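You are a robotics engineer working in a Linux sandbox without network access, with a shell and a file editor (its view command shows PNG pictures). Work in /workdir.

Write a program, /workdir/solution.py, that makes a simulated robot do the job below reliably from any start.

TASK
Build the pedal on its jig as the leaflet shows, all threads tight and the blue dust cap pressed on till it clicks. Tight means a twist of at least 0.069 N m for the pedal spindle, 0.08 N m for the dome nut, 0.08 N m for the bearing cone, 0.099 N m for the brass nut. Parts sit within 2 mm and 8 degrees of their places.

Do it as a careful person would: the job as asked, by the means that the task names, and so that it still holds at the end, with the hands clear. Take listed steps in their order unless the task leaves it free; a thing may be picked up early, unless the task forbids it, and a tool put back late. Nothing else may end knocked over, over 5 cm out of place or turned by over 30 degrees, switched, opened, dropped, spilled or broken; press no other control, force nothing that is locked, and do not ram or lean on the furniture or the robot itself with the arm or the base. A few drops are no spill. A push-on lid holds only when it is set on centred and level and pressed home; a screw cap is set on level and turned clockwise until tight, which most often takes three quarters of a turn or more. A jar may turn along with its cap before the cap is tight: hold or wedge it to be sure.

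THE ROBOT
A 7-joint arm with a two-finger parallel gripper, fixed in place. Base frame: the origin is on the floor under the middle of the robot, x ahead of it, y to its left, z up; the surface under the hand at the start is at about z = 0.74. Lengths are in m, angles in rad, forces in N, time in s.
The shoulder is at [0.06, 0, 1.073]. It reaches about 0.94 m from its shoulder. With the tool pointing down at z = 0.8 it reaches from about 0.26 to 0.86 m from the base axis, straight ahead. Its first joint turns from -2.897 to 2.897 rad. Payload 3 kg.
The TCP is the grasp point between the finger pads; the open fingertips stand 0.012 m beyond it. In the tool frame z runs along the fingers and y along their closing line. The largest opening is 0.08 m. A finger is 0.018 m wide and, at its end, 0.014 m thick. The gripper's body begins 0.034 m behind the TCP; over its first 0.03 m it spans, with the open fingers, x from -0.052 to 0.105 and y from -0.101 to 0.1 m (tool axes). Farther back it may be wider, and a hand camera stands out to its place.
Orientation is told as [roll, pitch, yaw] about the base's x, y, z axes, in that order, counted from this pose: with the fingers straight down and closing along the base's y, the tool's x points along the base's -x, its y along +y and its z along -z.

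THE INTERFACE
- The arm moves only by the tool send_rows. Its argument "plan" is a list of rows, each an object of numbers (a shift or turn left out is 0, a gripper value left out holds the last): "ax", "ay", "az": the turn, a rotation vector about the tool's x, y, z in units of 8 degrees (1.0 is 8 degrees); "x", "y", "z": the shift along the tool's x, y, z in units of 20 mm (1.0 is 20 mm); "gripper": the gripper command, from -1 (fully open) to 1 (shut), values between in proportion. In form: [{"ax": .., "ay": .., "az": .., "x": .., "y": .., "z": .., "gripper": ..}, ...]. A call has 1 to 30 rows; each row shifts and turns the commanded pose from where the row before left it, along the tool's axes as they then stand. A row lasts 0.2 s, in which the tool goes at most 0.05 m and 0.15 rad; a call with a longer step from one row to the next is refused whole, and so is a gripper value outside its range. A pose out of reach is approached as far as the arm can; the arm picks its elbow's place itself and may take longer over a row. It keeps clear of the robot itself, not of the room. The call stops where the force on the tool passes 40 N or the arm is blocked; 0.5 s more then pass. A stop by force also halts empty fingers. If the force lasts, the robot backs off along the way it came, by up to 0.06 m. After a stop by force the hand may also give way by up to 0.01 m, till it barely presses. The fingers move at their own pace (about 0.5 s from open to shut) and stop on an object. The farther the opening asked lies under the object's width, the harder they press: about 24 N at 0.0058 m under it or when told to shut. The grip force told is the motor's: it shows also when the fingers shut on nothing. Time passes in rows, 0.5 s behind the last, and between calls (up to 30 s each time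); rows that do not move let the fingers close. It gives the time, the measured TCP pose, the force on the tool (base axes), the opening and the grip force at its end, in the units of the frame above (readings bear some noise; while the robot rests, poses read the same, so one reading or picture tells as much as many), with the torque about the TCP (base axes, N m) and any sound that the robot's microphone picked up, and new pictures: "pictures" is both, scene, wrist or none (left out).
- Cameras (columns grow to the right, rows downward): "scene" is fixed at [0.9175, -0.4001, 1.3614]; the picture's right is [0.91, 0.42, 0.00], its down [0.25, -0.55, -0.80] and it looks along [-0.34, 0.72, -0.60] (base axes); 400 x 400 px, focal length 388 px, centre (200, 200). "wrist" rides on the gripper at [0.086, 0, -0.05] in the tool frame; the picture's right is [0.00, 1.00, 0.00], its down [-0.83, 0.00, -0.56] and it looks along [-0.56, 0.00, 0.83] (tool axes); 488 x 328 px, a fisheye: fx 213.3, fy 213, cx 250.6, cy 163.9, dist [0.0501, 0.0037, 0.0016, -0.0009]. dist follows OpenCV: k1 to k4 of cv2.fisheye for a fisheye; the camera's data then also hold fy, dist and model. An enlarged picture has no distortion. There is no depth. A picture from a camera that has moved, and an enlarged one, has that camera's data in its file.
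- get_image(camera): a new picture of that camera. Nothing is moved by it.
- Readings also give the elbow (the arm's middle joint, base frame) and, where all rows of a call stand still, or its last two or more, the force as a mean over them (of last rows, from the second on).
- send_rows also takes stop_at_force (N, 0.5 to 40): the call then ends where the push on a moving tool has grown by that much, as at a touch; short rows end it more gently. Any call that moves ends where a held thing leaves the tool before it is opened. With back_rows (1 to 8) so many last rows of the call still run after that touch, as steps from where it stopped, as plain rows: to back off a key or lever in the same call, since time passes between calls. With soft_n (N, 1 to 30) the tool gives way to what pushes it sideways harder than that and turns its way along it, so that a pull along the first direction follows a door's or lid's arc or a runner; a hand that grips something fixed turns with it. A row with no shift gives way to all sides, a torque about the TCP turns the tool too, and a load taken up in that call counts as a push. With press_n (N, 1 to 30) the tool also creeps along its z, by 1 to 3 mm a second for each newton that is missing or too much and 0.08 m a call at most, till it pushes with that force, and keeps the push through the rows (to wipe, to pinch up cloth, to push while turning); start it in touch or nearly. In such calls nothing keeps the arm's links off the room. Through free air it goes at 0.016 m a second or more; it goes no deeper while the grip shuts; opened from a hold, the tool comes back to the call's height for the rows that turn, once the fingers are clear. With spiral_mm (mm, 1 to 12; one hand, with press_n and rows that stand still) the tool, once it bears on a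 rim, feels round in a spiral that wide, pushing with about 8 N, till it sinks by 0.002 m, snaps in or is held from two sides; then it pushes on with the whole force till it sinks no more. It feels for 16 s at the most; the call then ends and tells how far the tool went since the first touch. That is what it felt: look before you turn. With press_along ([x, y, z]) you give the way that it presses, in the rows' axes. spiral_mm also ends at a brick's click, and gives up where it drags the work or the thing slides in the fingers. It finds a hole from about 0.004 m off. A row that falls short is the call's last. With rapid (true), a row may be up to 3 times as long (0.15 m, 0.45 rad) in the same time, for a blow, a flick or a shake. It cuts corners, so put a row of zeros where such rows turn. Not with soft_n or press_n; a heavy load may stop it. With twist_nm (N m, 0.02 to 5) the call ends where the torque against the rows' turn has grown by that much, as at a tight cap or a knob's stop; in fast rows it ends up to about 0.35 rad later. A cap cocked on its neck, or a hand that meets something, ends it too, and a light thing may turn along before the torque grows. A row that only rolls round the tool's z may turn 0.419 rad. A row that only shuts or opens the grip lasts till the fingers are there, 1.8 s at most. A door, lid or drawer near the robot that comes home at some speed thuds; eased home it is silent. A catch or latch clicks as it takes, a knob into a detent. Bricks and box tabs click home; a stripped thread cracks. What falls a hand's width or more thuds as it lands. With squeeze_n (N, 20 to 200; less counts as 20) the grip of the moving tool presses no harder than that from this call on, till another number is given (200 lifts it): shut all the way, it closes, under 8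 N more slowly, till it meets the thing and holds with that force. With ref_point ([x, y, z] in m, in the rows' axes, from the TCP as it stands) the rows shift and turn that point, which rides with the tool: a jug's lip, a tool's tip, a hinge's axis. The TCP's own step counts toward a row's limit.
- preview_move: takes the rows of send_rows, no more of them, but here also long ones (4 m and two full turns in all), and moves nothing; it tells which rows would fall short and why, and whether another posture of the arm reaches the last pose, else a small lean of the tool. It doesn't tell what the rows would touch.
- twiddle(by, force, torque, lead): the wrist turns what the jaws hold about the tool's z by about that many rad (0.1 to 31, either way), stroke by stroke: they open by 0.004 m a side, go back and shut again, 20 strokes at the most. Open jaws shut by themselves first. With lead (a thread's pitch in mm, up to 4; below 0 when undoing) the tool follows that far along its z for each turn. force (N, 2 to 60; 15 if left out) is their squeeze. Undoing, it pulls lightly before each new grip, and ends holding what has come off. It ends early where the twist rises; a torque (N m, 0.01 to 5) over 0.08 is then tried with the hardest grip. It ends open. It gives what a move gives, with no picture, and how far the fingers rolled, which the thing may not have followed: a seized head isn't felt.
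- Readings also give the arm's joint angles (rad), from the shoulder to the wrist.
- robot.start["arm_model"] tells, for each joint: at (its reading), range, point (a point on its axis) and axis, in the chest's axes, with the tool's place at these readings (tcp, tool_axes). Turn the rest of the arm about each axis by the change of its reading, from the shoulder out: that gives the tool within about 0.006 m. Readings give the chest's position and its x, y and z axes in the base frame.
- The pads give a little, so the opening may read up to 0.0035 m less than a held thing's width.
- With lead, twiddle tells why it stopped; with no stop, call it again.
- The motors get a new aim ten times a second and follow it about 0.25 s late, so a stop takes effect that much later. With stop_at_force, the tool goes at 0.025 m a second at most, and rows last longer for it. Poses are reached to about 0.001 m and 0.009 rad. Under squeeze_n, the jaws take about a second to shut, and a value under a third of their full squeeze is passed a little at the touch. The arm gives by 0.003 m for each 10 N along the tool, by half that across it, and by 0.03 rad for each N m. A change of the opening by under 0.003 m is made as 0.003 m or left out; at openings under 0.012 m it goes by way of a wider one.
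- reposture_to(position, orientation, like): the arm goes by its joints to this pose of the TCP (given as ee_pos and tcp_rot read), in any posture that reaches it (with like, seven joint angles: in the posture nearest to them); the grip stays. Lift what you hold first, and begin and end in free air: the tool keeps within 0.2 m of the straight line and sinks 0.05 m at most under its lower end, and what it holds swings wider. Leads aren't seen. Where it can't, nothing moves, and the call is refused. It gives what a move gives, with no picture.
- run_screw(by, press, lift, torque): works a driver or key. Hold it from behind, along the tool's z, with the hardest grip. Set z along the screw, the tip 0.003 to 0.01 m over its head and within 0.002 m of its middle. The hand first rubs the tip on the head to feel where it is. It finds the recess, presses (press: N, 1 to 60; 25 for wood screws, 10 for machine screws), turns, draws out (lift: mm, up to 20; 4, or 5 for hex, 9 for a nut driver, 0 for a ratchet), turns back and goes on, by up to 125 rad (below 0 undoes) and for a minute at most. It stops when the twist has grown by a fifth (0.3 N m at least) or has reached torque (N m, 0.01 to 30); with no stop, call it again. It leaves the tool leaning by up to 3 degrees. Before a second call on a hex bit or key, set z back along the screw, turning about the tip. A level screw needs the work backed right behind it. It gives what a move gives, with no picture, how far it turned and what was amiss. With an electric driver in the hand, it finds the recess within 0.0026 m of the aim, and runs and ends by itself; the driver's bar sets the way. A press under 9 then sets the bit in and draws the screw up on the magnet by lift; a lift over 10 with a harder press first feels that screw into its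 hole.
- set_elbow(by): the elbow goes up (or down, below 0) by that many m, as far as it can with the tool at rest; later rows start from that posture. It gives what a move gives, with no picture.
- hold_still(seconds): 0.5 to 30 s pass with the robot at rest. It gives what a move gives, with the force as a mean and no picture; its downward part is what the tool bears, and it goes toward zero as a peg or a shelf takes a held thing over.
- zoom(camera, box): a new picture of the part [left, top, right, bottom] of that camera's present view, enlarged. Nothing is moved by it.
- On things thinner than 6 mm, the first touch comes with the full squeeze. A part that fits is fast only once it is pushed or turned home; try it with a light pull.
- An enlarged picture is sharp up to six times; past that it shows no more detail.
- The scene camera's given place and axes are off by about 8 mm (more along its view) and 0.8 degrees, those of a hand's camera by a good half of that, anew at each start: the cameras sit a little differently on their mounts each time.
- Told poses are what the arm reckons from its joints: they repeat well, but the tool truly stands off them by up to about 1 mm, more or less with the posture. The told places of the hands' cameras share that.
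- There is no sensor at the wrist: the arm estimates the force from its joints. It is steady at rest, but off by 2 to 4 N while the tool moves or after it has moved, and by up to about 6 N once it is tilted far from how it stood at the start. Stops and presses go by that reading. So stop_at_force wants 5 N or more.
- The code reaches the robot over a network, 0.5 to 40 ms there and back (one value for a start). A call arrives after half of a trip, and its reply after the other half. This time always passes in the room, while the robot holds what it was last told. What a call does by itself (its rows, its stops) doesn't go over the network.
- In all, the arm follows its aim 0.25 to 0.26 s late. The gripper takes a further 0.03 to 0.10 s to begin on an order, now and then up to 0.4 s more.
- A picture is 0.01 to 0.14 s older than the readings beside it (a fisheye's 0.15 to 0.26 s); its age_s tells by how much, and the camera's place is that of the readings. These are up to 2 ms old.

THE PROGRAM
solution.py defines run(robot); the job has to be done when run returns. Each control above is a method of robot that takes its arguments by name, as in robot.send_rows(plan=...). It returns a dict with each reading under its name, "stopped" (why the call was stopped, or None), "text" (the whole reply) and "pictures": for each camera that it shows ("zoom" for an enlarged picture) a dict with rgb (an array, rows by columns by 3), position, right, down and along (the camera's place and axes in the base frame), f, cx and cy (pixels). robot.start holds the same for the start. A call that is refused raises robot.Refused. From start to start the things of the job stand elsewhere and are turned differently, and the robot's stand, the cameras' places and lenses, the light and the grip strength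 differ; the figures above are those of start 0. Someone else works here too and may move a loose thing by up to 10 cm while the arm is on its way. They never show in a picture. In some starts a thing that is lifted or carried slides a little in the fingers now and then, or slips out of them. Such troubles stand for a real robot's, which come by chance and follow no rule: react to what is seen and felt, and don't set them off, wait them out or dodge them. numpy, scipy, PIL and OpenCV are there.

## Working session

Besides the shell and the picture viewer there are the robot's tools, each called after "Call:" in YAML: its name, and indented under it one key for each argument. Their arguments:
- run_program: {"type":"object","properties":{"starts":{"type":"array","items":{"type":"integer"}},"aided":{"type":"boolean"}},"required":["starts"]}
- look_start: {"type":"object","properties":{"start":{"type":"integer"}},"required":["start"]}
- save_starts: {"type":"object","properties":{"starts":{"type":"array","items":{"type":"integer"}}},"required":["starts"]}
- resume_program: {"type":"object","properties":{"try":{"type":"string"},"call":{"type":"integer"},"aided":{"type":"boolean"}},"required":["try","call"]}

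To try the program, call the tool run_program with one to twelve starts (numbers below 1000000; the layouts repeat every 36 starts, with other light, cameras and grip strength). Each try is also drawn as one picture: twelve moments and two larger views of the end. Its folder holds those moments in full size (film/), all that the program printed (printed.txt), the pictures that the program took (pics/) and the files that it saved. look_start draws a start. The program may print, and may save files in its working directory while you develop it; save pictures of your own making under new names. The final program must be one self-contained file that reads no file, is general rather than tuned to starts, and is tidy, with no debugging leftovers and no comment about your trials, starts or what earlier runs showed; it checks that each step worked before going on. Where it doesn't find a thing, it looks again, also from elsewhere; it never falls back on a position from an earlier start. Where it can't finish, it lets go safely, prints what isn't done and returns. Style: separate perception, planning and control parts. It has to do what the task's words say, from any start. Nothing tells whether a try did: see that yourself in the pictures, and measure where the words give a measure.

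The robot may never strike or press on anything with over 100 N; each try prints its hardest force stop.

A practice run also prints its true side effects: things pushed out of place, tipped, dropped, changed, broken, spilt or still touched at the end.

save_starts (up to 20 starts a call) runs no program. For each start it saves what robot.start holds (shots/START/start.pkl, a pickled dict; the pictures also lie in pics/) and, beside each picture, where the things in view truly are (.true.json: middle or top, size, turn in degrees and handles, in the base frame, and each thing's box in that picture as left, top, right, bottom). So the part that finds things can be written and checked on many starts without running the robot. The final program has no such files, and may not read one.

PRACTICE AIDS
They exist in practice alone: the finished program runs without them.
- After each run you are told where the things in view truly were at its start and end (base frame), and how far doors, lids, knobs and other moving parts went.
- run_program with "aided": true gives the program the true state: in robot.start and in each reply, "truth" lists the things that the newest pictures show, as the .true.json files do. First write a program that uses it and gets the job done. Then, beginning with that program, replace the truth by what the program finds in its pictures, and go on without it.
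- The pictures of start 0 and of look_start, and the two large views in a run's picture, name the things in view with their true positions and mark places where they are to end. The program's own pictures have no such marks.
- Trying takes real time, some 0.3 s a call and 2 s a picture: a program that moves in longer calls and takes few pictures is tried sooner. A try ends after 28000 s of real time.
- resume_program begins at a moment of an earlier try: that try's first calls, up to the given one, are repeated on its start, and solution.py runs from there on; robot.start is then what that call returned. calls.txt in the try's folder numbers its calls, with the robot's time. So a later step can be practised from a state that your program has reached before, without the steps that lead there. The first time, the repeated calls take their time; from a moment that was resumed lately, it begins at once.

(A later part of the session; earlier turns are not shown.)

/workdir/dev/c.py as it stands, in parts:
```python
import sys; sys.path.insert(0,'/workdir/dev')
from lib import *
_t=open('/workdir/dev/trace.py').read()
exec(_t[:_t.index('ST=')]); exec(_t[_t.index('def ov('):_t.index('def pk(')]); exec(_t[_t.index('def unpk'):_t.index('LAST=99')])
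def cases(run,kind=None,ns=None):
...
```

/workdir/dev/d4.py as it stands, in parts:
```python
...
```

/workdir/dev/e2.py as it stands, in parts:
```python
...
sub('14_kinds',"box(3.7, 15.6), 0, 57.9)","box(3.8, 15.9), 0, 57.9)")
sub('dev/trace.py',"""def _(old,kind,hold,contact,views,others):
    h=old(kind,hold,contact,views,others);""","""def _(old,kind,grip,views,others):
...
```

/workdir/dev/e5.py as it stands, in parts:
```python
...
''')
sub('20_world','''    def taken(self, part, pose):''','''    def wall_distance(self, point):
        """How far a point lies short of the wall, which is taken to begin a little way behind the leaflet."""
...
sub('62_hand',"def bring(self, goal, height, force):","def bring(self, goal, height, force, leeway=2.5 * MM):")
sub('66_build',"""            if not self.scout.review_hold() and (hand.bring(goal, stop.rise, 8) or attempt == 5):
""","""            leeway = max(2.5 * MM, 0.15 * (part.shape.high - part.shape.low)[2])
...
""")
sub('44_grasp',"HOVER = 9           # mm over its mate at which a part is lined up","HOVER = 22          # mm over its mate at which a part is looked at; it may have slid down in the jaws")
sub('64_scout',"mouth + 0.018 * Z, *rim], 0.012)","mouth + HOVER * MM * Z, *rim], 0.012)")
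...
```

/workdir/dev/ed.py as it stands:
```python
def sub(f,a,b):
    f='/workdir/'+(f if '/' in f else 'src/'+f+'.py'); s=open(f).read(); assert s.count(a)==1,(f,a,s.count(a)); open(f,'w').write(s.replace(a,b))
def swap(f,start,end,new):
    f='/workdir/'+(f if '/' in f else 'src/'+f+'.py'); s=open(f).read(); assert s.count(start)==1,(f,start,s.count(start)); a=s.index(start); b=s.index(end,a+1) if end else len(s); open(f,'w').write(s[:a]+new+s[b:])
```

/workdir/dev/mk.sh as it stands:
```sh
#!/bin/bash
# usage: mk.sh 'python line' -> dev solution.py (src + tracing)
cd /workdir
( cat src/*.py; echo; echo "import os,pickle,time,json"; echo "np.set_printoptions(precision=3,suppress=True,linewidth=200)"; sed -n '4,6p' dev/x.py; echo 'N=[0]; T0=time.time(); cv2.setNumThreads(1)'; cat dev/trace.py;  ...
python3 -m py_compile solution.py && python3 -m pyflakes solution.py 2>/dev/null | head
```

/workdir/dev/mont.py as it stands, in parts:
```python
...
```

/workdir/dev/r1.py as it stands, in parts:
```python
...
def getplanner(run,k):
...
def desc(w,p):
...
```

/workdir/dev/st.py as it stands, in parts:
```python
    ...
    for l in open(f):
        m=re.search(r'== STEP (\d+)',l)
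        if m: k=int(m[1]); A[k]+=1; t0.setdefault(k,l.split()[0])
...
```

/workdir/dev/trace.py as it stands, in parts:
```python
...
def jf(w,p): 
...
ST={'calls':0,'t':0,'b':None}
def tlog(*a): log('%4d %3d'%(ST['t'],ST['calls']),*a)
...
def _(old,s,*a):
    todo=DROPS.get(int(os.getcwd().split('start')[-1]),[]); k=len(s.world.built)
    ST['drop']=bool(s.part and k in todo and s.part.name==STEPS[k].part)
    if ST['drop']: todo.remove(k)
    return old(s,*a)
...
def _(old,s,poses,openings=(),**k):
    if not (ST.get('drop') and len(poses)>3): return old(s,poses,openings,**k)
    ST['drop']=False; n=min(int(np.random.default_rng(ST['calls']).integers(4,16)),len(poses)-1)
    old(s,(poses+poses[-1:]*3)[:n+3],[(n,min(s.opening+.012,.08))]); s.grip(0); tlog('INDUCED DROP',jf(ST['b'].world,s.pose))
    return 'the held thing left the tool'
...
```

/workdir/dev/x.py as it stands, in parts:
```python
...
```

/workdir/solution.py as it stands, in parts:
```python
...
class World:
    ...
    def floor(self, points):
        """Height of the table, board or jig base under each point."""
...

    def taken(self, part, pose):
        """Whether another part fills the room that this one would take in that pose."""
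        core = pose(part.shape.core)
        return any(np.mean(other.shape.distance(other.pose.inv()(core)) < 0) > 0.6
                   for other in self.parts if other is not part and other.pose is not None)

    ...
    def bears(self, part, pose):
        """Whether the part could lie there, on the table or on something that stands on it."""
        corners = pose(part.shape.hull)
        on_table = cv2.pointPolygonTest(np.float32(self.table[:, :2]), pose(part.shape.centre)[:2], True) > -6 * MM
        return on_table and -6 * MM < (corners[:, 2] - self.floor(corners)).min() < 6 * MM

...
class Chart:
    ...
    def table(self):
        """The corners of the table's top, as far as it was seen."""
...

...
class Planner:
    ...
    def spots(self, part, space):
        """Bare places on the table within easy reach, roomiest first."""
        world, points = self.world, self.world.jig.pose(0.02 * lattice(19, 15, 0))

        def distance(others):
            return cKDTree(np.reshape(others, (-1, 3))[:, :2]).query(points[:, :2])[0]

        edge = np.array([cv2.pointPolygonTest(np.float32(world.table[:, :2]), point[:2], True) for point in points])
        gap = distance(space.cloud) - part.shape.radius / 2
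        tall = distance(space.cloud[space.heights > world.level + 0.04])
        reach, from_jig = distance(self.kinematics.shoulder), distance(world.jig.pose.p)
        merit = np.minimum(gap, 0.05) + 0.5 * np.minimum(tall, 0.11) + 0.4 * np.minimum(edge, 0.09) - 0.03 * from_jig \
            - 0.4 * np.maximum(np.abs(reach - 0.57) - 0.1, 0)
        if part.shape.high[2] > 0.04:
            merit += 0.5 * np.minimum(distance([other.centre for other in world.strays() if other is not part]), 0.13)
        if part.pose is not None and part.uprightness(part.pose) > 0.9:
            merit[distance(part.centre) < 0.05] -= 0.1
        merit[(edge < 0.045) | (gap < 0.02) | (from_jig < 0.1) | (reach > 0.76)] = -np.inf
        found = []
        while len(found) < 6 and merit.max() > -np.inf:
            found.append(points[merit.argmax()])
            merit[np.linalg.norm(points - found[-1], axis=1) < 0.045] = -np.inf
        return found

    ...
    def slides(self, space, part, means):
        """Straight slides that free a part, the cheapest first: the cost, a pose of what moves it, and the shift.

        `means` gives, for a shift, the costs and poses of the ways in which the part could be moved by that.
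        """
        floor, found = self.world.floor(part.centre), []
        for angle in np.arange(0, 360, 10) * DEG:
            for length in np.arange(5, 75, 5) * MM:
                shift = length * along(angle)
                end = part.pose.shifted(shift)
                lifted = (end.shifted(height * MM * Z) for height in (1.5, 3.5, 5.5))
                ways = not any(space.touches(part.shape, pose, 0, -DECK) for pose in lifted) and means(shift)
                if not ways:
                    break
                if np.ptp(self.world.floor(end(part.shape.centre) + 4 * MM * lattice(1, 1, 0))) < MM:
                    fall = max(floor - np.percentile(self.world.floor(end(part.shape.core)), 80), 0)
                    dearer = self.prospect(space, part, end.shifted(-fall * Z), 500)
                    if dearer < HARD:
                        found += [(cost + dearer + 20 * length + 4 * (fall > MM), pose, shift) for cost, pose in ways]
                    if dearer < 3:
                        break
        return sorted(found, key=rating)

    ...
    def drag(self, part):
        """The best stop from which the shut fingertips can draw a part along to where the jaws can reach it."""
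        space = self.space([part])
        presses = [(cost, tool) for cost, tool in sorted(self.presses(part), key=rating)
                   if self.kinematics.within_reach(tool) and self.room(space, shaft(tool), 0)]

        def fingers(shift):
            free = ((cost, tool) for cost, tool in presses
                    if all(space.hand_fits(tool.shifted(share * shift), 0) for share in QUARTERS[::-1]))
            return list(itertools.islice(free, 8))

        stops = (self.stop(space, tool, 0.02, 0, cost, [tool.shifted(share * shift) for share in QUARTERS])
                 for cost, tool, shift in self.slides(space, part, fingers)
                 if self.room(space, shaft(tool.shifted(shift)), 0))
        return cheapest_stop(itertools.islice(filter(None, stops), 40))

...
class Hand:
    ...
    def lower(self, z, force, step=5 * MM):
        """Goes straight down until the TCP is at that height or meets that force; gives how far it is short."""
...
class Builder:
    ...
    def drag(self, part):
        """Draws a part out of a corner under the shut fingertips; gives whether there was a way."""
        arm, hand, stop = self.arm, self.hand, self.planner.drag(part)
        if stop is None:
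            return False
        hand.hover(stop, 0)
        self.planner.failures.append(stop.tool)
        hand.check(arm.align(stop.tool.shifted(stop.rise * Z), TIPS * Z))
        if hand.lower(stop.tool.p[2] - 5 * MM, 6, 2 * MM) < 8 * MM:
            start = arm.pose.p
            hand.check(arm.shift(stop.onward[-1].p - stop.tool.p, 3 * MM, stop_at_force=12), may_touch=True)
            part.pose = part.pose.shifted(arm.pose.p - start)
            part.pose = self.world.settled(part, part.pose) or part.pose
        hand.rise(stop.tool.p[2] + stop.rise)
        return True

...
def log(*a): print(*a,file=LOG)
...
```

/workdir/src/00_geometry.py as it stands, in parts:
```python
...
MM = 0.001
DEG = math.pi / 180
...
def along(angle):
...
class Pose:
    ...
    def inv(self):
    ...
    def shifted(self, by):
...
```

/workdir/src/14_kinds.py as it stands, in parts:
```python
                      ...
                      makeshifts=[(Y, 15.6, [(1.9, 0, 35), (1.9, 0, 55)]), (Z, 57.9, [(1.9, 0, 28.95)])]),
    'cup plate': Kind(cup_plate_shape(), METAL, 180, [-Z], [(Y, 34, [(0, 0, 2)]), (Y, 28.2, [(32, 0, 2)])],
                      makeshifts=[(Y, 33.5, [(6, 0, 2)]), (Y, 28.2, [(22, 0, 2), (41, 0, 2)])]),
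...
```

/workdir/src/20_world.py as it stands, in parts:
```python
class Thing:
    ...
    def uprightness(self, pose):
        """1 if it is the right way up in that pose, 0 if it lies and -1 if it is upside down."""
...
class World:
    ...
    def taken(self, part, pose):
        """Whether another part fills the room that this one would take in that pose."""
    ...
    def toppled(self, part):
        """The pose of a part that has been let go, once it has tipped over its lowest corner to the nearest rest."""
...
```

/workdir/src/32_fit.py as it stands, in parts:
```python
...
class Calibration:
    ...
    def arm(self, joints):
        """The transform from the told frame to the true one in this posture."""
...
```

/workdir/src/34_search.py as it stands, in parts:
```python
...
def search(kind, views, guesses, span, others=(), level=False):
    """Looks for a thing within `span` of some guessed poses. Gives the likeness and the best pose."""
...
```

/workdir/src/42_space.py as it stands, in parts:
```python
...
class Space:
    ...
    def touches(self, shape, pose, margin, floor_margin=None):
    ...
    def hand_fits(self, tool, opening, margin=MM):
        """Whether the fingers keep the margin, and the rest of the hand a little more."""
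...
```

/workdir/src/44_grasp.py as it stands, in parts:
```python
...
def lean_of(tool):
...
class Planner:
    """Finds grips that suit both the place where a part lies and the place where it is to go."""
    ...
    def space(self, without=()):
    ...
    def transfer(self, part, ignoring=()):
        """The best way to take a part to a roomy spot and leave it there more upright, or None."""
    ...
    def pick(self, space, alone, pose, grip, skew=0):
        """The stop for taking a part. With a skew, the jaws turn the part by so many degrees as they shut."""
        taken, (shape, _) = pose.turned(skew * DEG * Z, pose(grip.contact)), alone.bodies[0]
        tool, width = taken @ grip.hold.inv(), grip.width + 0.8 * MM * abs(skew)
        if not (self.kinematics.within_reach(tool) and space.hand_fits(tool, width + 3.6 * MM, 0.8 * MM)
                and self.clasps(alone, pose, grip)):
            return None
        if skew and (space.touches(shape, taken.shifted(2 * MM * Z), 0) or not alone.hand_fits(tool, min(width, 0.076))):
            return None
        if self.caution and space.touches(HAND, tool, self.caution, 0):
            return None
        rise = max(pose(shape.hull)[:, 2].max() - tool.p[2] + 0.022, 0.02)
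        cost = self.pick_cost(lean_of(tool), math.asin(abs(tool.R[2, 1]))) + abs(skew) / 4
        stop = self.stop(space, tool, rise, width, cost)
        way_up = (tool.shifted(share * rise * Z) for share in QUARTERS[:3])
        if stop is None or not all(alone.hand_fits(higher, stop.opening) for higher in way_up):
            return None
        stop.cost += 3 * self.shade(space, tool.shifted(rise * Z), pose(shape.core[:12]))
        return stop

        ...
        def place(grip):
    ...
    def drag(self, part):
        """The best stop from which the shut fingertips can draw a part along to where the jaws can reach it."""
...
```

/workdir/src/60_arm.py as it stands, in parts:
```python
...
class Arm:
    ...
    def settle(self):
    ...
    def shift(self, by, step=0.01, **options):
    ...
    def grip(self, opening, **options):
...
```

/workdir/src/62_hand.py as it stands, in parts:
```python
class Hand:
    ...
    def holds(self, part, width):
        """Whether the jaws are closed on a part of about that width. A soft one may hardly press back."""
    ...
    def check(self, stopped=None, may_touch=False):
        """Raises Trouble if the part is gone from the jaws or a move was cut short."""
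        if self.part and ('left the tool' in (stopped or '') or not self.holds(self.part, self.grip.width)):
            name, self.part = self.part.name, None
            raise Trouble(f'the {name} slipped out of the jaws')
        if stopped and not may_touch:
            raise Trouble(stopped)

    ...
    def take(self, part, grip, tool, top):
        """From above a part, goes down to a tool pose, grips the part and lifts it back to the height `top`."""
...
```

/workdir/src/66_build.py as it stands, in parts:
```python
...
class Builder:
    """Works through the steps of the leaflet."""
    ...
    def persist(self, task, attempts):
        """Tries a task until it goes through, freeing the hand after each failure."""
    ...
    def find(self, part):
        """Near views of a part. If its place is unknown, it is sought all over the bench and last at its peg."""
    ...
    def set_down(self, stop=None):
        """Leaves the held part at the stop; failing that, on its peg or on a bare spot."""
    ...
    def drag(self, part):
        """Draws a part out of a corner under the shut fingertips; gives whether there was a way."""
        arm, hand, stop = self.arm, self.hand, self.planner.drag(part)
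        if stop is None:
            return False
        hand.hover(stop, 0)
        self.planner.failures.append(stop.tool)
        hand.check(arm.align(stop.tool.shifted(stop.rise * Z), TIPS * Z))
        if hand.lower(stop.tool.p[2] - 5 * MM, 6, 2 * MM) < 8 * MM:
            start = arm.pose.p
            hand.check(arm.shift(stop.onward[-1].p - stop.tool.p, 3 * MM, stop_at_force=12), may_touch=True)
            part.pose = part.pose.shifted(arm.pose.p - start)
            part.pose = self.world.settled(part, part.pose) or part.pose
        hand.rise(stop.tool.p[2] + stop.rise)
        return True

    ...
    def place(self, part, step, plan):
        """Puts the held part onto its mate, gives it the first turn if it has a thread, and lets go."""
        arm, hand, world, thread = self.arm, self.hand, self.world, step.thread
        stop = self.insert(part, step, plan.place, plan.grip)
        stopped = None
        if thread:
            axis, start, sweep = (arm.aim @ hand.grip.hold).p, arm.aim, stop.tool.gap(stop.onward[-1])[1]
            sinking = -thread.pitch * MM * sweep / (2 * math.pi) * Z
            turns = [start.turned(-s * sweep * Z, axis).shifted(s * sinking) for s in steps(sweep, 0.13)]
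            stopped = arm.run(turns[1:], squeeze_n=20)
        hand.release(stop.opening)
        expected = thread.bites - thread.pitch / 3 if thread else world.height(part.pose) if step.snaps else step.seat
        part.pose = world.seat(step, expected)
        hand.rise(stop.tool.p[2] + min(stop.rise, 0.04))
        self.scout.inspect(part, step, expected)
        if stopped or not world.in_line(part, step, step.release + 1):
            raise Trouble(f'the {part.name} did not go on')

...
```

```bash
cd /workdir && python3 - <<'E'
import glob,re
for f in sorted(glob.glob('runs/02[5-9]*/log.txt')+glob.glob('runs/03*/log.txt')+glob.glob('runs/04*/log.txt')):
    L=open(f).read().split('\n')
    for i,l in enumerate(L):
        m=re.search(r'TROUBLE the (.*) slipped',l)
        if m and 'INDUCED' not in L[i-1]:
            took=next((x for x in L[i::-1] if ' took ' in x),'0'); 
            stop=re.search(r'z([\d.]+).*?(in row \d+)?:',L[i-1]); 
            nxt=next((x for x in L[i:] if 'look' in x and m.group(1) in x or 'line #' in x and float(re.search(r' s(-?[\d.]+)',x).group(1))>.6),'')
            prev=next((x for x in L[i::-1] if 'conf #' in x),''); g=lambda s:(re.search(r'\(.*?\)',s) or [''])[0]
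            print(f[5:-8].replace('_start','/'),m.group(1),'dt',int(l[:4])-int(took[:4]),'z',stop and stop.group(1),'thud' if 'thud' in L[i-1] else '',g(prev),'->',g(nxt), 'BUILT' if 'built' in open(f[:-7]+'printed.txt').read() else '')
E
```

```text
025/2 cage dt 2 z 152.3  (-0.1 0.1 65.3 y86.2 t17.9) -> (-2.2 -0.4 67.8 y-0.5 t15.8) 
025/2 cage dt 2 z 194.0  (0.1 1.2 64.4 y106.0 t0.1) -> (-2.2 -0.3 68.1 y-1.0 t15.7) 
025/2 reflector dt 54 z 91.7  (162.7 -17.7 19.3 y-173.6 t0.5) -> (166.1 -12.4 6.5 y-170.5 t5.1) 
028/37 dome nut dt 29 z 168.2  (29.8 -1.1 139.7 y-41.0 t0.3) -> (30.7 -0.6 139.9 y76.8 t0.3) 
028/37 dome nut dt 6 z 196.2  (30.5 -0.7 139.9 y-43.4 t0.1) ->  
028/39 seal dt 41 z None  (178.7 -181.2 0.5 y-135.1 t0.1) -> (178.9 -181.4 0.4 y45.0 t0.1) 
028/39 seal dt 92 z None  (178.9 -181.3 0.4 y-135.0 t0.1) -> (178.7 -181.9 0.3 y45.0 t0.1) 
028/39 seal dt 145 z None  (178.8 -181.8 0.5 y-135.1 t0.1) -> (178.6 -181.1 0.5 y44.6 t0.1) 
028/39 seal dt 195 z None  (178.6 -181.1 0.5 y-135.1 t0.1) -> (179.0 -181.5 0.1 y44.9 t0.0) 
028/50 dome nut dt 1 z 120.3  (259.8 123.1 0.5 y-118.9 t0.1) -> (0.1 0.1 41.2 y-0.0 t0.2) 
028/89 brass nut dt 45 z 194.9  (-0.1 0.0 161.9 y-144.7 t0.1) -> (-0.2 -0.2 161.8 y35.2 t0.2) 
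028/89 brass nut dt 74 z 195.3  (-0.2 -0.0 161.8 y-144.8 t0.1) -> (-0.3 0.1 161.6 y35.3 t0.2) 
028/89 brass nut dt 103 z 194.5  (-0.1 0.0 161.9 y-144.7 t0.1) -> (-0.1 0.0 161.9 y35.3 t0.2) 
028/89 brass nut dt 132 z 195.0  (0.0 -0.2 161.8 y-144.6 t0.1) -> (-0.2 -0.0 161.7 y35.3 t0.2) 
028/89 brass nut dt 163 z 194.7  (-0.1 -0.1 161.9 y-144.7 t0.1) -> (-0.3 0.0 161.6 y35.2 t0.2) 
028/89 brass nut dt 195 z 194.9  (-0.1 0.1 161.9 y-144.8 t0.1) -> (-0.3 -0.1 161.8 y35.2 t0.2) 
028/89 brass nut dt 224 z 194.5  (-0.1 -0.0 161.9 y-144.7 t0.1) ->  
032/86 dome nut dt 2 z 103.4  (31.1 108.5 0.5 y-154.9 t0.2) -> (260.0 122.6 0.1 y119.7 t0.2) 
032/91 reflector dt 51 z None  (143.9 -9.4 9.8 y2.3 t0.1) ->  
033/115 rod plate dt 60 z 111.2  (-325.9 63.9 1.8 y-54.8 t6.9) -> (-325.5 63.9 1.6 y-57.4 t6.9) 
038/190 block dt 50 z 90.1  (-57.5 -99.2 -0.2 y-155.5 t0.1) -> (-56.7 -98.2 0.0 y-155.3 t0.0) BUILT
038/194 block dt 4 z 151.2  (-190.3 -112.4 20.9 y-175.1 t89.9) -> (-107.1 -104.5 11.0 y-117.4 t90.0) 
039/216 dome nut dt 3 z 194.6 thud (-340.5 -119.3 0.5 y-136.0 t0.2) -> (-209.2 -68.2 11.1 y87.7 t1.0) BUILT
039/220 cage dt 3 z 199.2 thud (-156.3 -151.5 22.9 y-179.7 t0.2) -> (-157.4 -151.3 22.1 y-9.3 t0.0) BUILT
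039/224 block dt 1 z 94.2  (81.3 -188.3 -0.2 y112.2 t0.1) -> (150.3 -196.1 11.1 y12.5 t90.1) BUILT
039/224 cap dt 2 z 155.1 thud (4.4 -131.5 15.5 y-87.5 t90.3) -> (-28.4 -128.4 15.5 y158.7 t89.9) BUILT
039/229 block dt 57 z 92.8  (36.5 -100.6 -0.3 y19.0 t0.2) -> (35.4 -100.7 -0.0 y19.1 t0.2) BUILT
040/253 barrel dt 50 z 102.1  (-157.6 88.5 10.2 y-135.0 t0.1) -> (-158.6 88.3 9.9 y2.8 t0.1) 
040/254 dome nut dt 4 z 194.2 thud (-319.1 -123.8 0.2 y-134.4 t0.2) -> (-194.1 -70.9 10.1 y89.1 t0.1) 
040/259 block dt 14 z 192.1 thud (159.8 257.3 -0.2 y115.9 t0.0) -> (65.9 135.7 5.3 y106.8 t30.3) BUILT
040/259 brass nut dt 3 z 202.6 thud (241.5 -58.7 20.1 y60.8 t0.1) -> (203.1 -48.5 10.0 y-137.4 t0.0) BUILT
040/264 barrel dt 1 z 99.4  (-66.1 81.9 17.7 y-69.2 t89.9) -> (-99.0 128.1 8.6 y-90.8 t90.0) 
040/270 barrel dt 33 z 92.2  (-320.2 119.9 0.4 y-120.1 t0.2) -> (-321.7 119.3 -0.0 y90.0 t0.1) 
041/22 rod plate dt 4 z 267.3  (-153.2 -184.3 0.3 y-147.5 t0.1) -> (43.2 -117.3 18.2 y95.6 t100.3) BUILT
041/27 spindle dt 142 z None  (-271.9 44.5 11.9 y-135.0 t0.1) -> (-270.8 44.0 11.2 y-3.6 t1.2) BUILT
041/27 rod plate dt 2 z 251.8 thud (-44.0 -148.0 0.3 y-113.6 t0.1) -> (-43.8 -148.5 0.1 y66.1 t0.1) BUILT
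041/29 brass nut dt 3 z 203.6 thud (273.2 -112.0 19.9 y-173.3 t0.0) -> (216.6 -87.7 10.0 y95.6 t0.1) BUILT
041/31 dome nut dt 2 z 122.6 thud (23.2 -193.2 0.2 y139.2 t0.2) -> (-123.1 -189.9 5.6 y-19.5 t90.0) BUILT
```

```bash
cd /workdir && sed -n 1,22p runs/041_start27/log.txt | cut -c1-250; grep -B6 -A3 "limit at 40" runs/041_start23/log.txt | cut -c1-160; grep -B5 -A4 "TROUBLE" runs/041_start26/log.txt | cut -c1-200; sed -n 2p runs/041_start26/log.txt
```

```text
  44  54 cal 6 s0.84 [717.77 350.05 740.28] yaw -45.0 tilt 0.0 [  2.6   0.4   7.3   2.4   2.5 -10.9   0.1  -0.3  -0.1  -0.3   0.1]
  44  54 survey #1 34.2s rod plate (-44.3 -147.6 0.6 y66.4 t0.0); cap (129.7 55.2 9.0 y45.0 t1.2); block (-28.9 100.0 -0.6 y-73.2 t0.2); block (33.3 -123.2 -0.8 y121.4 t0.8); dome nut (97.9 -180.0 1.4 y121.9 t21.0); dome nut (-76.4 28.6 -0.5 y110.0 t
  44  54 awkward ['dome nut', 'cap']
  78  57  look #2 dome nut s0.07 flat (-70.5 26.0 5.5 y130.0 t90.0) moved 10.6 0.7s
  87  61  look #3 dome nut s0.41 FREE (-51.5 35.3 7.7 y-82.9 t113.9) moved 22.9 1.9s
  94  64  look #4 dome nut s0.50 FREE (-53.0 36.5 4.7 y-164.6 t94.6) moved 23.3 2.5s
  94  64 TROUBLE the dome nut was not found o80.0 F0.0
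 108  88 survey #5 3.3s rod plate (-44.5 -147.3 0.1 y66.4 t0.4); cap (129.9 55.7 8.5 y45.0 t1.0); block (-28.5 100.9 -0.9 y-73.8 t0.4); block (34.4 -122.5 -1.3 y121.2 t0.1); dome nut (97.2 -180.2 -2.1 y121.9 t4.6); dome nut (-103.1 -63.3 -1.9 y49.1 t
 108  88 awkward []
 108  88 == STEP 0 spindle real 322 cpu 76
 125  91  look #6 spindle s0.83 flat (-271.5 44.6 11.9 y3.5 t0.1) moved 0.3 0.5s
 125  91  plan fitting spindle c1.1 w11 pad[0 4] pick f134 l0 o21 > f-124 l0 z41 o21 0.6s
 131  94  conf #7 s0.81 alone 0.69/313 flat (-271.9 44.5 11.9 y-135.0 t0.1) d [-0.3  0.1 -0. ]
 135  98  align 4 [0.1 0.1 0.8] 0.4deg
 142 102 TROUBLE the spindle slipped out of the jaws o11.2 F0.1
 143 103 == STEP 0 spindle real 346 cpu 78
 151 110  line #8 spindle s0.07 (-0.1 0.1 37.5 y-0.0 t0.1) exp 34.4 0.7s
 160 114  line #9 spindle s0.07 (-0.2 0.0 37.8 y0.1 t0.1) exp 34.4 1.0s
 172 137 survey #10 1.8s rod plate (-44.2 -147.5 0.8 y66.4 t0.1); cap (129.6 55.8 8.9 y45.0 t0.7); block (-28.9 100.1 -0.5 y-73.2 t0.2); block (34.3 -122.4 -1.3 y119.0 t0.2); dome nut (96.9 -180.0 -1.6 y121.3 t4.7); dome nut (-101.6 -64.5 -1.9 y39.9 
 181 140  look #11 spindle s0.72 FREE (-270.8 44.0 11.2 y-3.6 t1.2) moved 0.7 0.7s
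 190 144  look #12 spindle s0.80 flat (-271.5 43.9 11.9 y-2.2 t1.2) moved 0.4 1.3s
 190 144  plan fitting spindle c1.1 w11 pad[0 4] pick f135 l-1 o21 > f-124 l0 z41 o21 0.4s
 174 111  line #10 spindle s0.77 (0.2 0.1 41.3 y0.1 t0.2) exp 40.8 0.8s
 184 115  align 2 [-0.  -0.3  1.5] 0.3deg
 222 127  line #11 spindle s0.75 (-0.0 -0.3 37.6 y-0.0 t0.2) exp 37.7 0.3s
 243 135  line #12 spindle s0.78 (-0.2 -0.3 36.0 y0.0 t0.2) exp 35.6 0.4s
 249 139  line #13 spindle s0.76 (-0.1 -0.3 35.2 y-0.0 t0.3) exp 35.6 0.3s
 257 141   * twiddle z134.6 F [0.3, 2.5, 1.2] o18.9 fingers rolled: 1.92 | strokes: 2
 261 143   * twiddle z135.0 F [0.5, 1.3, 0.8] o10.8 stopped: the force on the tool passed its limit at 40 N (the readings are from after the stop); the commande
 270 145   * twiddle z133.7 F [-0.2, 1.5, -0.3] o19.1 fingers rolled: 1.92 | strokes: 2
 280 147   * twiddle z132.9 F [-0.4, -1.3, -0.1] o18.9 fingers rolled: 1.92 | strokes: 2
 291 149   * twiddle z134.7 F [-0.2, 1.2, 1.1] o18.6 fingers rolled: 1.92 | strokes: 2
 988 548  line #73 dome nut s0.82 (30.2 -0.4 139.5 y37.7 t0.1) exp 139.3 1.4s
 988 548 == STEP 11 dome nut real 1404 cpu 169
 996 551  look #74 dome nut s0.00 flat (-80.1 -182.8 5.5 y81.3 t90.0) moved 6.7 0.5s
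1000 554  look #75 dome nut s0.00 flat (-79.9 -182.9 5.5 y81.1 t90.0) moved 6.5 0.9s
1004 557  look #76 dome nut s0.00 flat (-85.4 -189.7 5.5 y81.3 t90.0) moved 16.9 1.9s
1004 557 TROUBLE the dome nut was not found o79.8 F0.2
1007 558 == STEP 11 dome nut real 1420 cpu 173
1014 564  seat #0 s0.74 (-29.6 1.8 146.1 y-1.9 t0.0) was (-29.7 1.7 146.1 y-1.8 t0.0)
1014 564  line #77 dome nut s0.19 (-29.0 3.0 141.3 y1.3 t0.1) exp 139.3 1.0s
1019 567  seat #0 s0.64 (-29.7 1.7 146.1 y-1.9 t0.0) was (-29.6 1.8 146.1 y-1.9 t0.0)
  43  54 survey #1 24.8s rod plate (-330.3 -28.0 1.9 y174.2 t5.1); cap (-40.3 -80.6 -1.1 y45.0 t1.9); block (22.5 -87.9 -0.8 y-106.2 t1.0); block (260.5 -176.5 -0.9 y-94.8 t0.6); dome nut (311.5 -73.3 -0.5 y18.8 t16.3); dome nut (84.2 -112.6 7.6 y115.4 t4.7)
```

```bash
cd /workdir/dev && python3 - <<'E'
from ed import *
sub('62_hand',"""        if self.part and ('left the tool' in (stopped or '') or not self.holds(self.part, self.grip.width)):
""","""        if self.part and not self.holds(self.part, self.grip.width):
            self.arm.settle()
        if self.part and ('left the tool' in (stopped or '') or not self.holds(self.part, self.grip.width)):
""")
sub('66_build',"""            start = arm.pose.p
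            hand.check(arm.shift(stop.onward[-1].p - stop.tool.p, 3 * MM, stop_at_force=12), may_touch=True)
""","""            pull, start, down = stop.onward[-1].p - stop.tool.p, arm.pose.p, (-Z @ arm.pose.R).tolist()
            hand.check(arm.shift(pull, 3 * MM, press_n=8, press_along=down), may_touch=True)
""")
sub('44_grasp',"""        if skew and (space.touches(shape, taken.shifted(2 * MM * Z), 0) or not alone.hand_fits(tool, min(width, 0.076))):
""","""        if skew and (space.touches(shape, taken.shifted(2 * MM * Z), 0) or not alone.hand_fits(tool, width)):
""")
sub('44_grasp',"tool, width = taken @ grip.hold.inv(), grip.width + 0.8 * MM * abs(skew)","tool, width = taken @ grip.hold.inv(), min(grip.width + 0.8 * MM * abs(skew), 0.076)")
E
cat > t30.txt <<'E'
def build(s):
    s.persist(s.scout.first_survey,4); w=s.world
    def slides(pl,space,part,means):
        for a in range(0,360,30):
            sh=0.03*along(w.jig.pose.yaw+a*DEG); ways=not space.touches(part.shape,part.pose.shifted(sh+2*MM*Z),3*MM,0) and means(sh)
            if ways: return [(c,p,sh) for c,p in ways]
    Planner.slides=slides; oldp=Planner.presses
    for name in ('reflector','cup plate','washer'):
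        part=next(p for p in w.parts if p.name==name)
        try:
            views=s.find(part); plan=s.planner.transfer(part); s.take(part,plan,views); s.set_down(plan.place)
            for lean in (0,30):
                Planner.presses=lambda pl,part:[(c,t) for c,t in oldp(pl,part) if abs(lean_of(t)/DEG-lean)<2]
                s.find(part); c0=part.centre; s.drag(part); tlog('expected',jf(w,part.pose),ST['F']); part.pose=part.pose.shifted((c0-part.centre)/3)
            s.find(part)
        except (Trouble,s.refused): pass
Builder.build=build
E
./mk.sh "$(cat t30.txt)"
```

```text
(no output)
```

Call:
run_program:
  starts: [61]

```text
start 61: the program ran to its end; ended at 335 s after 220 calls; force stops 1, the hardest at 40 N; side effects: none; picture: runs/043_start61/film.png
truly, at the start (base frame, m): red seal ring middle [0.177, 0.588, 0.766], turned -45.0 degrees; ball cage middle [0.22, 0.545, 0.764], turned -45.0 degrees; ball cage middle [0.262, 0.503, 0.764], turned -45.0 degrees; rod plate middle [0.213, 0.712, 0.783], turned 60.0 degrees; pedal barrel middle [0.373, 0.641, 0.785], turned -45.0 degrees; rubber block middle [0.489, 0.255, 0.785], turned 130.0 degrees; amber reflector middle [0.505, 0.409, 0.779], turned -53.0 degrees; rubber block middle [0.388, 0.421, 0.775], turned -3.0 degrees; amber reflector middle [0.54, 0.363, 0.779], turned -53.0 degrees; cup plate middle [0.257, 0.582, 0.767], turned -45.0 degrees; cone washer middle [0.492, 0.327, 0.763], turned -53.0 degrees; pedal spindle middle [0.313, 0.701, 0.816], turned -45.0 degrees; dome nut middle [0.286, 0.441, 0.746], turned -83.0 degrees; bearing cone middle [0.457, 0.373, 0.766], turned -53.0 degrees; blue dust cap middle [0.662, 0.301, 0.754], turned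 -126.0 degrees; rubber parts board middle [0.524, 0.351, 0.753], turned -53.0 degrees
truly, at the end (base frame, m): red seal ring middle [0.177, 0.588, 0.766], turned -45.0 degrees; ball cage middle [0.22, 0.545, 0.764], turned -45.0 degrees; ball cage middle [0.262, 0.503, 0.764], turned -45.0 degrees; rod plate middle [0.213, 0.712, 0.783], turned 60.0 degrees; pedal barrel middle [0.373, 0.641, 0.785], turned -45.0 degrees; rubber block middle [0.489, 0.255, 0.785], turned 130.0 degrees; amber reflector middle [0.136, 0.635, 0.742], turned 111.0 degrees; rubber block middle [0.388, 0.421, 0.775], turned -3.0 degrees; amber reflector middle [0.54, 0.363, 0.779], turned -53.0 degrees; cup plate middle [0.529, 0.542, 0.743], turned -124.0 degrees; cone washer middle [0.273, 0.4, 0.741], turned 1.0 degrees; pedal spindle middle [0.313, 0.701, 0.816], turned -45.0 degrees; dome nut middle [0.733, 0.376, 0.746], turned -142.0 degrees; dome nut middle [0.286, 0.441, 0.746], turned -83.0 degrees; bearing cone middle [0.457, 0.373, 0.766], turned -53.0 degrees; brass nut middle [0.527, 0.28, 0.763], turned -53.0 degrees
Not done: spindle, seal, cage, rod plate, barrel, block, block, reflector, reflector, cup plate, dome nut, dome nut, cage, cone, washer, brass nut, cap.
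```

```bash
cd /workdir && grep -v "align\|hold #\|conf #" runs/042_start61/log.txt | cut -c1-200
```

```text
grep: runs/042_start61/log.txt: No such file or directory
```

```bash
cd /workdir && grep -v "align\|hold #\|conf #" runs/043_start61/log.txt | cut -c1-200
```

```text
  43  55 cal 6 s0.84 [434.16 491.85 739.45] yaw -44.8 tilt 0.0 [ 3.2  2.4  3.6 -4.1 -2.6 -4.8 -0.7  0.9 -0.6  1.9  0.5]
  43  55 survey #1 7.0s rod plate (-312.9 -0.5 -0.3 y104.6 t0.1); cap (295.7 25.3 -0.2 y44.8 t0.5); block (14.4 -84.9 -0.2 y42.3 t0.3); block (208.6 -129.3 9.8 y175.1 t0.1); dome nut (-70.1 -140.8 0.2
  56  58  look #2 reflector s0.70 FREE (111.1 -9.5 7.8 y167.3 t0.4) moved 3.9 0.4s
  61  61  look #3 reflector s0.61 flat (108.6 -8.6 9.5 y-8.5 t0.0) moved 1.0 0.7s
  61  61  plan transfer reflector c26.0 w16 pad[0 4] pick f171 l25 o26 > f-108 l-50 z2 o26 6.1s
  84  74  took o15.2/15.6 F20 off [-0.7  0.  -0.1]
  98  81  release (-331.9 -114.0 1.9 y-108.7 t75.1)
 105  86  look #6 reflector s0.77 FREE (-332.8 -115.7 -1.6 y100.3 t88.8) moved 3.2 0.2s
 112  91  look #7 reflector s0.64 FREE (-330.2 -114.4 1.6 y-32.7 t90.8) moved 1.8 0.4s
 112  91  plan drag reflector ('c0.0', '(-340.3 -141.6 15.2 y-0.2 t180.0)', '(-310.3 -141.6 15.2 y-0.2 t180.0)') 1.2s
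 124  97   * send_rows z15.4 F [0.7, -1.1, 1.1] o0.8 stopped in row 12: the force on the tool changed by as much as was asked; the commanded pose now lies on the r
 124  97  lower short 6.2 [0.7, -1.1, 1.1] [ 1.81  0.78 -0.3   1.83  0.39  0.59 -1.09]
 128  99 expected (-302.0 -114.4 1.8 y-116.6 t90.0) [-0.5, -0.1, 0.2]
 132 102  look #8 reflector s0.78 FREE (-304.9 -113.6 -1.9 y39.1 t88.5) moved 7.3 0.2s
 138 105  look #9 reflector s0.70 flat (-302.2 -113.4 1.2 y-96.4 t90.2) moved 8.9 0.6s
 149 110  look #10 reflector s0.71 flat (-302.1 -113.4 1.5 y-98.5 t90.2) moved 9.0 0.7s
 149 110  plan drag reflector ('c1.5', '(-311.4 -140.0 17.9 y14.8 t150.0)', '(-311.4 -110.0 17.9 y14.8 t150.0)') 1.7s
 162 114   * send_rows z18.3 F [-1.3, -0.8, -0.2] o0.8 stopped in row 13: the force on the tool changed by as much as was asked; the commanded pose now lies on the r
 162 114  lower short 6.5 [-1.3, -0.8, -0.2] [ 1.44  0.84  0.18  1.65 -0.67  1.07 -0.6 ]
 166 116 expected (-303.1 -83.2 1.8 y-116.6 t90.0) [-0.1, -0.2, -0.1]
 170 119  look #11 reflector s0.80 FREE (-306.3 -83.9 -2.1 y80.3 t88.2) moved 10.2 0.3s
 178 124  look #12 reflector s0.60 flat (-304.1 -83.3 1.0 y-132.6 t90.1) moved 10.1 0.4s
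 184 127  look #13 cup plate s0.85 flat (-190.2 -62.1 24.1 y180.0 t0.1) moved 0.5 0.7s
 184 127  plan transfer cup plate c1.1 w34 pad[0 8] pick f179 l0 o44 > f98 l-5 z4 o44 1.9s
 200 138  took o33.2/34.0 F23 off [0.2 0.  0.3]
 212 146  release (-20.2 99.2 4.3 y98.3 t5.0)
 217 151  look #16 cup plate s0.87 flat (-20.2 99.4 0.0 y98.1 t0.1) moved 0.4 0.6s
 217 151  plan drag cup plate ('c0.3', '(-18.3 86.2 17.8 y-30.2 t180.0)', '(11.7 86.2 17.8 y-30.2 t180.0)') 1.2s
 226 155   * send_rows z17.5 F [-1.0, -0.8, 1.8] o0.0 stopped in row 12: the force on the tool changed by as much as was asked; the commanded pose now lies on the r
 226 155  lower short 6.0 [-1.0, -0.8, 1.8] [ 0.77  0.93  0.19  1.5  -0.23  0.73 -0.78]
 229 157 expected (8.4 101.4 0.0 y98.1 t0.0) [0.3, -0.5, 0.6]
 232 160  look #17 cup plate s0.89 flat (5.7 101.1 0.0 y98.4 t0.0) moved 6.8 0.5s
 232 160  plan drag cup plate ('c1.8', '(8.7 87.3 20.4 y-30.2 t150.0)', '(38.7 87.3 20.4 y-30.2 t150.0)') 1.6s
 241 164   * send_rows z20.0 F [0.7, -0.7, 2.4] o0.0 stopped in row 14: the force on the tool changed by as much as was asked; the commanded pose now lies on the r
 241 164  lower short 5.7 [0.7, -0.7, 2.4] [ 0.98  1.18  0.02  0.96 -0.4   1.38 -0.69]
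 245 166 expected (34.5 102.4 0.0 y98.4 t0.0) [-0.6, -1.4, 0.2]
 247 169  look #18 cup plate s0.89 flat (30.4 102.7 0.0 y100.4 t0.0) moved 5.5 0.5s
 253 172  look #19 washer s0.79 flat (156.7 -76.0 22.1 y-8.3 t0.1) moved 0.1 0.3s
 253 172  plan transfer washer c2.7 w18 pad[0 8] pick f90 l0 o28 > f142 l0 z4 o28 2.7s
 277 186  took o16.8/18.0 F20 off [-0.8  0.  -0.5]
 286 192  release (-101.1 -179.1 4.2 y-127.0 t0.2)
 291 197  look #22 washer s0.80 flat (-100.9 -179.1 -0.0 y-127.0 t0.0) moved 0.2 0.1s
 291 197  plan drag washer ('c1.0', '(-97.3 -174.3 14.0 y-45.2 t180.0)', '(-67.3 -174.3 14.0 y-45.2 t180.0)') 0.8s
 301 204   * send_rows z13.7 F [-0.6, -1.0, 0.8] o0.0 stopped in row 12: the force on the tool passed its limit at 40 N (the readings are from after the stop); the 
 301 204  lower short 5.7 [-0.6, -1.0, 0.8] [ 0.96  0.49  0.16  2.43 -0.33  0.25 -0.15]
 304 206 expected (-71.9 -178.6 -0.1 y-127.0 t0.0) [0.7, 0.0, -0.1]
 308 209  look #23 washer s0.81 flat (-76.2 -179.3 -0.0 y44.9 t0.1) moved 5.4 0.1s
 308 209  plan drag washer ('c2.5', '(-79.1 -183.5 16.6 y-0.2 t150.0)', '(-49.1 -183.5 16.6 y-0.2 t150.0)') 0.7s
 318 213   * send_rows z16.3 F [-0.8, -0.2, 0.2] o0.4 stopped in row 12: the force on the tool changed by as much as was asked; the commanded pose now lies on the r
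 318 213  lower short 5.7 [-0.8, -0.2, 0.2] [ 1.09  0.52  0.16  2.27 -0.82  0.8  -0.41]
 321 215 expected (-48.4 -178.7 -0.1 y44.9 t0.0) [1.2, 0.4, -0.5]
 327 218  look #24 washer s0.82 flat (-50.1 -178.6 -0.0 y44.9 t0.1) moved 7.5 0.2s
 334 220 END real 308 cpu 47 rss 269
```

```bash
cd /workdir/dev && tail -1 ../runs/040_start268/solution.py; python3 - <<'E'
import glob,re,numpy as np
for f in sorted(glob.glob('../runs/040*/log.txt')):
    k=None
    for l in open(f):
        m=re.search(r'== STEP (\d+)',l)
        if m: k=int(m.group(1))
        if 'INDUCED' in l: c=int(l.split()[1]); print(f[-11:-8],k,np.random.default_rng(c-2).integers(4,16),l.strip()[-45:])
from ed import *
sub('66_build',"""        if hand.lower(stop.tool.p[2] - 5 * MM, 6, 2 * MM) < 8 * MM:
""","""        if hand.lower(stop.tool.p[2] - 6 * MM, 6, 0.8 * MM) < 9 * MM:
""")
sub('20_world','''    def taken(self, part, pose):''','''    def edge_distance(self, point):
        """How far a point lies within the edge of the table."""
        return cv2.pointPolygonTest(np.float32(self.table[:, :2]), point[:2], True)

    def taken(self, part, pose):''')
sub('20_world',"cv2.pointPolygonTest(np.float32(self.table[:, :2]), pose(part.shape.centre)[:2], True) > -6 * MM","self.edge_distance(pose(part.shape.centre)) > -6 * MM")
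sub('44_grasp',"np.array([cv2.pointPolygonTest(np.float32(world.table[:, :2]), point[:2], True) for point in points])","np.array([world.edge_distance(point) for point in points])")
sub('44_grasp',"""        floor, found = self.world.floor(part.centre), []
""","""        floor, brink, found = self.world.floor(part.centre), min(self.world.edge_distance(part.centre), 0.05), []
""")
sub('44_grasp',"""                if not ways:
""","""                if not ways or self.world.edge_distance(part.centre + shift) < brink:
""")
sub('44_grasp','''        """The best stop from which the shut fingertips can draw a part along to where the jaws can reach it."""
''','''        """The best stop from which the shut fingertips can draw a low part along to where the jaws can reach it."""
        if np.ptp(part.pose(part.shape.hull)[:, 2]) > 0.02:
            return None
''')
sub('dev/trace.py',"""    if ST['drop']: todo.remove(k)""","""    if ST['drop']: ST['n']=todo.pop(k)""")
sub('dev/trace.py',"min(int(np.random.default_rng(ST['calls']).integers(4,16)),len(poses)-1)","min(ST['n'],len(poses)-1)")
E
grep -n "slipped\|look\|plan\|release" ../runs/040_start264/log.txt | sed -n '/1[3-9][0-9][0-9] /p' | cut -c1-170 | head -24;  grep -A16 INDUCED ../runs/040_start253/log.txt | cut -c1-170 | tail -14; OMP_NUM_THREADS=1 python3 d4.py 040/253:7:77 040/267:7:59 040/268:9:85 040/264:9:105
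```

```text
DROPS={259:[9,14],252:[0,9,15],253:[0,7,14],254:[0,8,13],255:[1,7,9],262:[4,8,14],264:[0,4,9,13],267:[1,7,13,15],268:[3,9,14],269:[0,2,8,15],270:[4,7,9,14],271:[8,9,13]}
252 0 8  INDUCED DROP (-85.0 27.5 202.6 y16.7 t179.9)
252 9 6 NDUCED DROP (-107.9 -33.6 192.3 y-3.5 t179.7)
253 0 15 101 INDUCED DROP (0.0 1.0 168.9 y55.1 t179.8)
253 7 9 60 INDUCED DROP (44.5 -0.0 218.4 y0.8 t179.8)
254 0 7  INDUCED DROP (-103.8 16.3 203.8 y8.5 t179.9)
254 8 15 INDUCED DROP (-43.5 -1.7 250.5 y-88.6 t179.9)
254 13 10 DUCED DROP (162.2 -79.0 237.9 y-147.2 t179.8)
255 1 7 UCED DROP (-247.3 -130.2 255.7 y149.9 t130.0)
255 7 11 3 INDUCED DROP (45.2 -0.4 224.3 y-0.9 t179.6)
255 9 13  501 INDUCED DROP (0.8 0.2 191.0 y0.0 t179.8)
259 9 11 NDUCED DROP (39.4 -120.2 144.5 y-50.5 t179.8)
259 14 5 INDUCED DROP (137.1 -44.5 197.8 y74.8 t179.8)
262 4 7  INDUCED DROP (-74.6 8.3 245.5 y-19.3 t179.8)
262 8 7  INDUCED DROP (101.3 0.3 248.9 y-88.7 t179.8)
262 14 12 INDUCED DROP (95.0 -29.9 198.6 y-67.5 t179.7)
264 0 8  INDUCED DROP (-87.0 15.7 202.8 y16.3 t179.7)
264 4 5 NDUCED DROP (-115.3 38.1 243.3 y-75.3 t179.7)
264 9 12 63 INDUCED DROP (1.0 -0.3 192.3 y-0.0 t179.7)
267 1 8 UCED DROP (-240.0 -156.8 256.1 y164.7 t130.2)
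267 7 9  INDUCED DROP (42.9 -1.1 230.0 y-90.0 t179.7)
268 3 7 NDUCED DROP (-23.1 -56.8 267.7 y-93.2 t179.7)
268 9 6 DUCED DROP (-138.3 -100.1 144.2 y-5.4 t178.5)
269 0 9 7 INDUCED DROP (-60.3 3.7 203.8 y33.8 t179.8)
270 4 11 91 INDUCED DROP (0.1 -1.2 251.0 y-0.3 t179.7)
271 8 15 INDUCED DROP (-44.5 -0.7 239.9 y-88.5 t180.0)
271 9 12 1 INDUCED DROP (-0.7 -0.5 192.8 y-0.1 t179.8)
271 13 12 INDUCED DROP (76.1 -36.0 207.7 y-21.6 t179.9)
218:1305 719  look #89 reflector s0.58 flat (190.9 0.1 9.0 y0.4 t0.1) moved 2.6 0.8s
226:1334 739  release (-44.3 -2.2 128.2 y-177.4 t0.4)
230:1354 750  look #95 cup plate s0.80 flat (-170.3 -80.4 24.1 y-175.5 t0.1) moved 0.3 1.0s
231:1354 750  plan fitting cup plate c0.5 w34 pad[0 4] pick f-175 l0 o44 > f-180 l0 z137 o44 0.4s
237:1373 763 TROUBLE the cup plate slipped out of the jaws o0.0 F21.7
242:1411 799  look #100 cup plate s0.91 flat (-110.8 -41.2 15.8 y-7.5 t179.7) moved 1.1 0.5s
243:1411 799  plan fitting cup plate NONE 0.0s
244:1411 799  plan fitting cup plate NONE 0.0s
245:1411 799  plan fitting cup plate NONE 0.0s
246:1411 799  plan fitting cup plate NONE 0.0s
247:1414 802  look #101 cup plate s0.89 flat (-111.0 -41.4 15.9 y-7.5 t179.7) moved 0.3 0.7s
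248:1414 802  plan transfer cup plate c38.3 w34 pad[ 0 10] pick f172 l0 o40 > f83 l0 z6 o44 1.4s
254:1444 821  release (40.2 -139.8 5.8 y-96.3 t179.7)
255:1451 826  look #104 cup plate s0.90 flat (39.9 -140.0 5.8 y-96.3 t179.8) moved 0.4 0.5s
256:1451 826  plan transfer cup plate c36.4 w34 pad[5 9] pick f83 l0 o44 > f113 l0 z6 o44 1.1s
257:1455 829  look #105 cup plate s0.90 flat (39.9 -140.0 5.8 y-96.3 t179.8) moved 0.0 0.6s
258:1455 829  plan fitting cup plate NONE 0.0s
259:1455 829  plan fitting cup plate NONE 0.0s
260:1455 829  plan fitting cup plate NONE 0.0s
261:1455 829  plan fitting cup plate NONE 0.0s
262:1458 832  look #106 cup plate s0.90 flat (39.9 -140.0 5.8 y-96.3 t179.8) moved 0.0 0.4s
263:1458 832  plan transfer cup plate c36.4 w34 pad[5 9] pick f83 l0 o44 > f113 l0 z6 o44 1.3s
269:1482 849  release (40.1 -140.4 6.6 y-65.7 t179.8)
270:1489 854  look #109 cup plate s0.91 flat (39.9 -140.5 5.8 y-65.5 t179.8) moved 0.3 0.6s
 912 567  seat #0 s0.75 (43.1 1.3 137.0 y0.8 t0.0) was (45.0 1.0 137.0 y0.8 t0.0)
 912 567  line #73 reflector s0.33 (44.5 3.0 77.0 y10.4 t0.1) exp 77.0 0.7s
 923 571  seat #0 s0.73 (43.2 1.2 137.0 y0.8 t0.0) was (43.1 1.3 137.0 y0.8 t0.0)
 923 571  line #74 reflector s0.23 (43.7 1.5 77.0 y-1.6 t0.1) exp 77.0 0.7s
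 946 594 survey #75 2.3s cap (197.7 -176.1 0.0 y45.0 t1.1); reflector (17.6 -8.9 12.4 y-75.0 t90.0); dome nut (-17.4 -144.6 -0.2 y44.1 t7.7); dome nut (183.2 44.5 10.5 y6
 957 597  look #76 reflector s0.72 FREE (17.0 -8.2 10.7 y-27.5 t91.3) moved 2.7 0.3s
 961 600  look #77 reflector s0.78 flat (17.7 -8.9 11.6 y-95.1 t89.9) moved 0.8 0.7s
 961 600  plan fitting reflector NONE 0.0s
 961 600  plan fitting reflector NONE 0.0s
 961 600  plan fitting reflector NONE 0.0s
 964 603  look #78 reflector s0.74 FREE (18.2 -8.7 12.3 y116.1 t88.7) moved 1.5 0.3s
 969 606  look #79 reflector s0.79 flat (17.7 -8.9 11.6 y-98.8 t89.9) moved 0.1 0.9s
 969 606  plan transfer reflector NONE 2.3s
 969 606  plan transfer reflector NONE 0.9s
040/253:7:77 reflector covered True NONE 0s
   obstacle None 0s
   drag None 3s
040/267:7:59 reflector covered True NONE 0s
   obstacle None 0s
   drag ('c16.0', '(76.2 -22.7 27.9 y-165.0 t165.0)', '(96.7 -37.0 27.9 y-165.0 t165.0)') 14s
040/268:9:85 cup plate covered False NONE 3s
   obstacle None 1s
   drag ('c3.0', '(-199.0 -110.3 27.7 y-60.0 t180.0)', '(-167.3 -95.5 27.7 y-60.0 t180.0)') 11s
040/264:9:105 cup plate covered False c36.1 (g2.0 p0.0 s34.1) w34 pad[5.  9.3] pick f83 l0 o44 > f157 l0 z6.1 t180 o44 1s
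```

View /workdir/m.png

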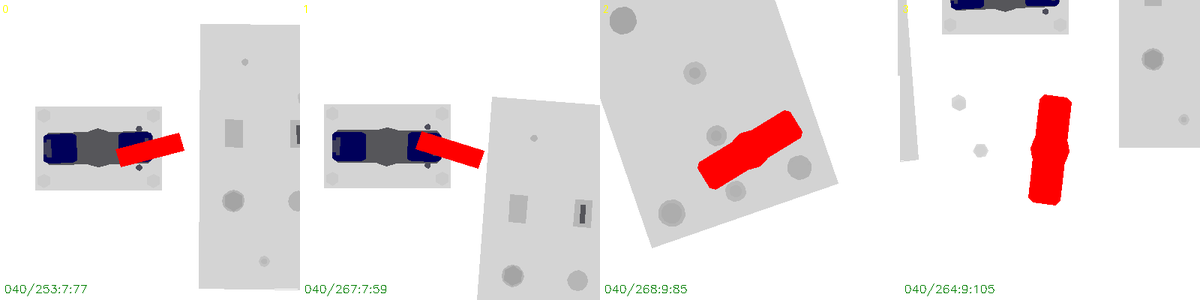

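```bash
cd /workdir/dev && cat > q21.py <<'E'
from r1 import *
run='040_start264'; w,pl=getplanner(run,9)
for n in (101,105):
    c=next(cases(run,ns=[n])); w=c['w']; pl.world=w; part=c['part']; part.pose=c['out']
    for i in range(3):
        t=time.time(); p=pl.transfer(part); print(n,jf(w,part.pose),desc(w,p),'%.0fs'%(time.time()-t))
        part.pose=p.place.tool@p.grip.hold; part.pose=w.toppled(part)
        if part.uprightness(part.pose)>.9: break
E
OMP_NUM_THREADS=1 python3 q21.py
```

```text
101 (-111.0 -41.4 15.9 y-7.5 t179.7) c37.0 (g2.0 p1.0 s34.1) w34 pad[5.  9.3] pick f172 l0 o40 > f157 l0 z6.1 t180 o44 3s
101 (-340.0 -0.0 5.9 y-22.7 t180.0) c25.9 (g5.5 p5.6 s14.8) w28 pad[-5.5 10.3] pick f157 l-50 o36 > f-112 l60 z45.3 t70 o38 4s
105 (39.9 -140.0 5.8 y-96.3 t179.8) c36.1 (g2.0 p0.0 s34.1) w34 pad[5.  9.3] pick f83 l0 o44 > f157 l0 z6.1 t180 o44 0s
105 (-340.0 -0.0 5.9 y-22.7 t180.0) c25.9 (g5.5 p5.6 s14.8) w28 pad[-5.5 10.3] pick f157 l-50 o36 > f-112 l60 z45.3 t70 o38 1s
```

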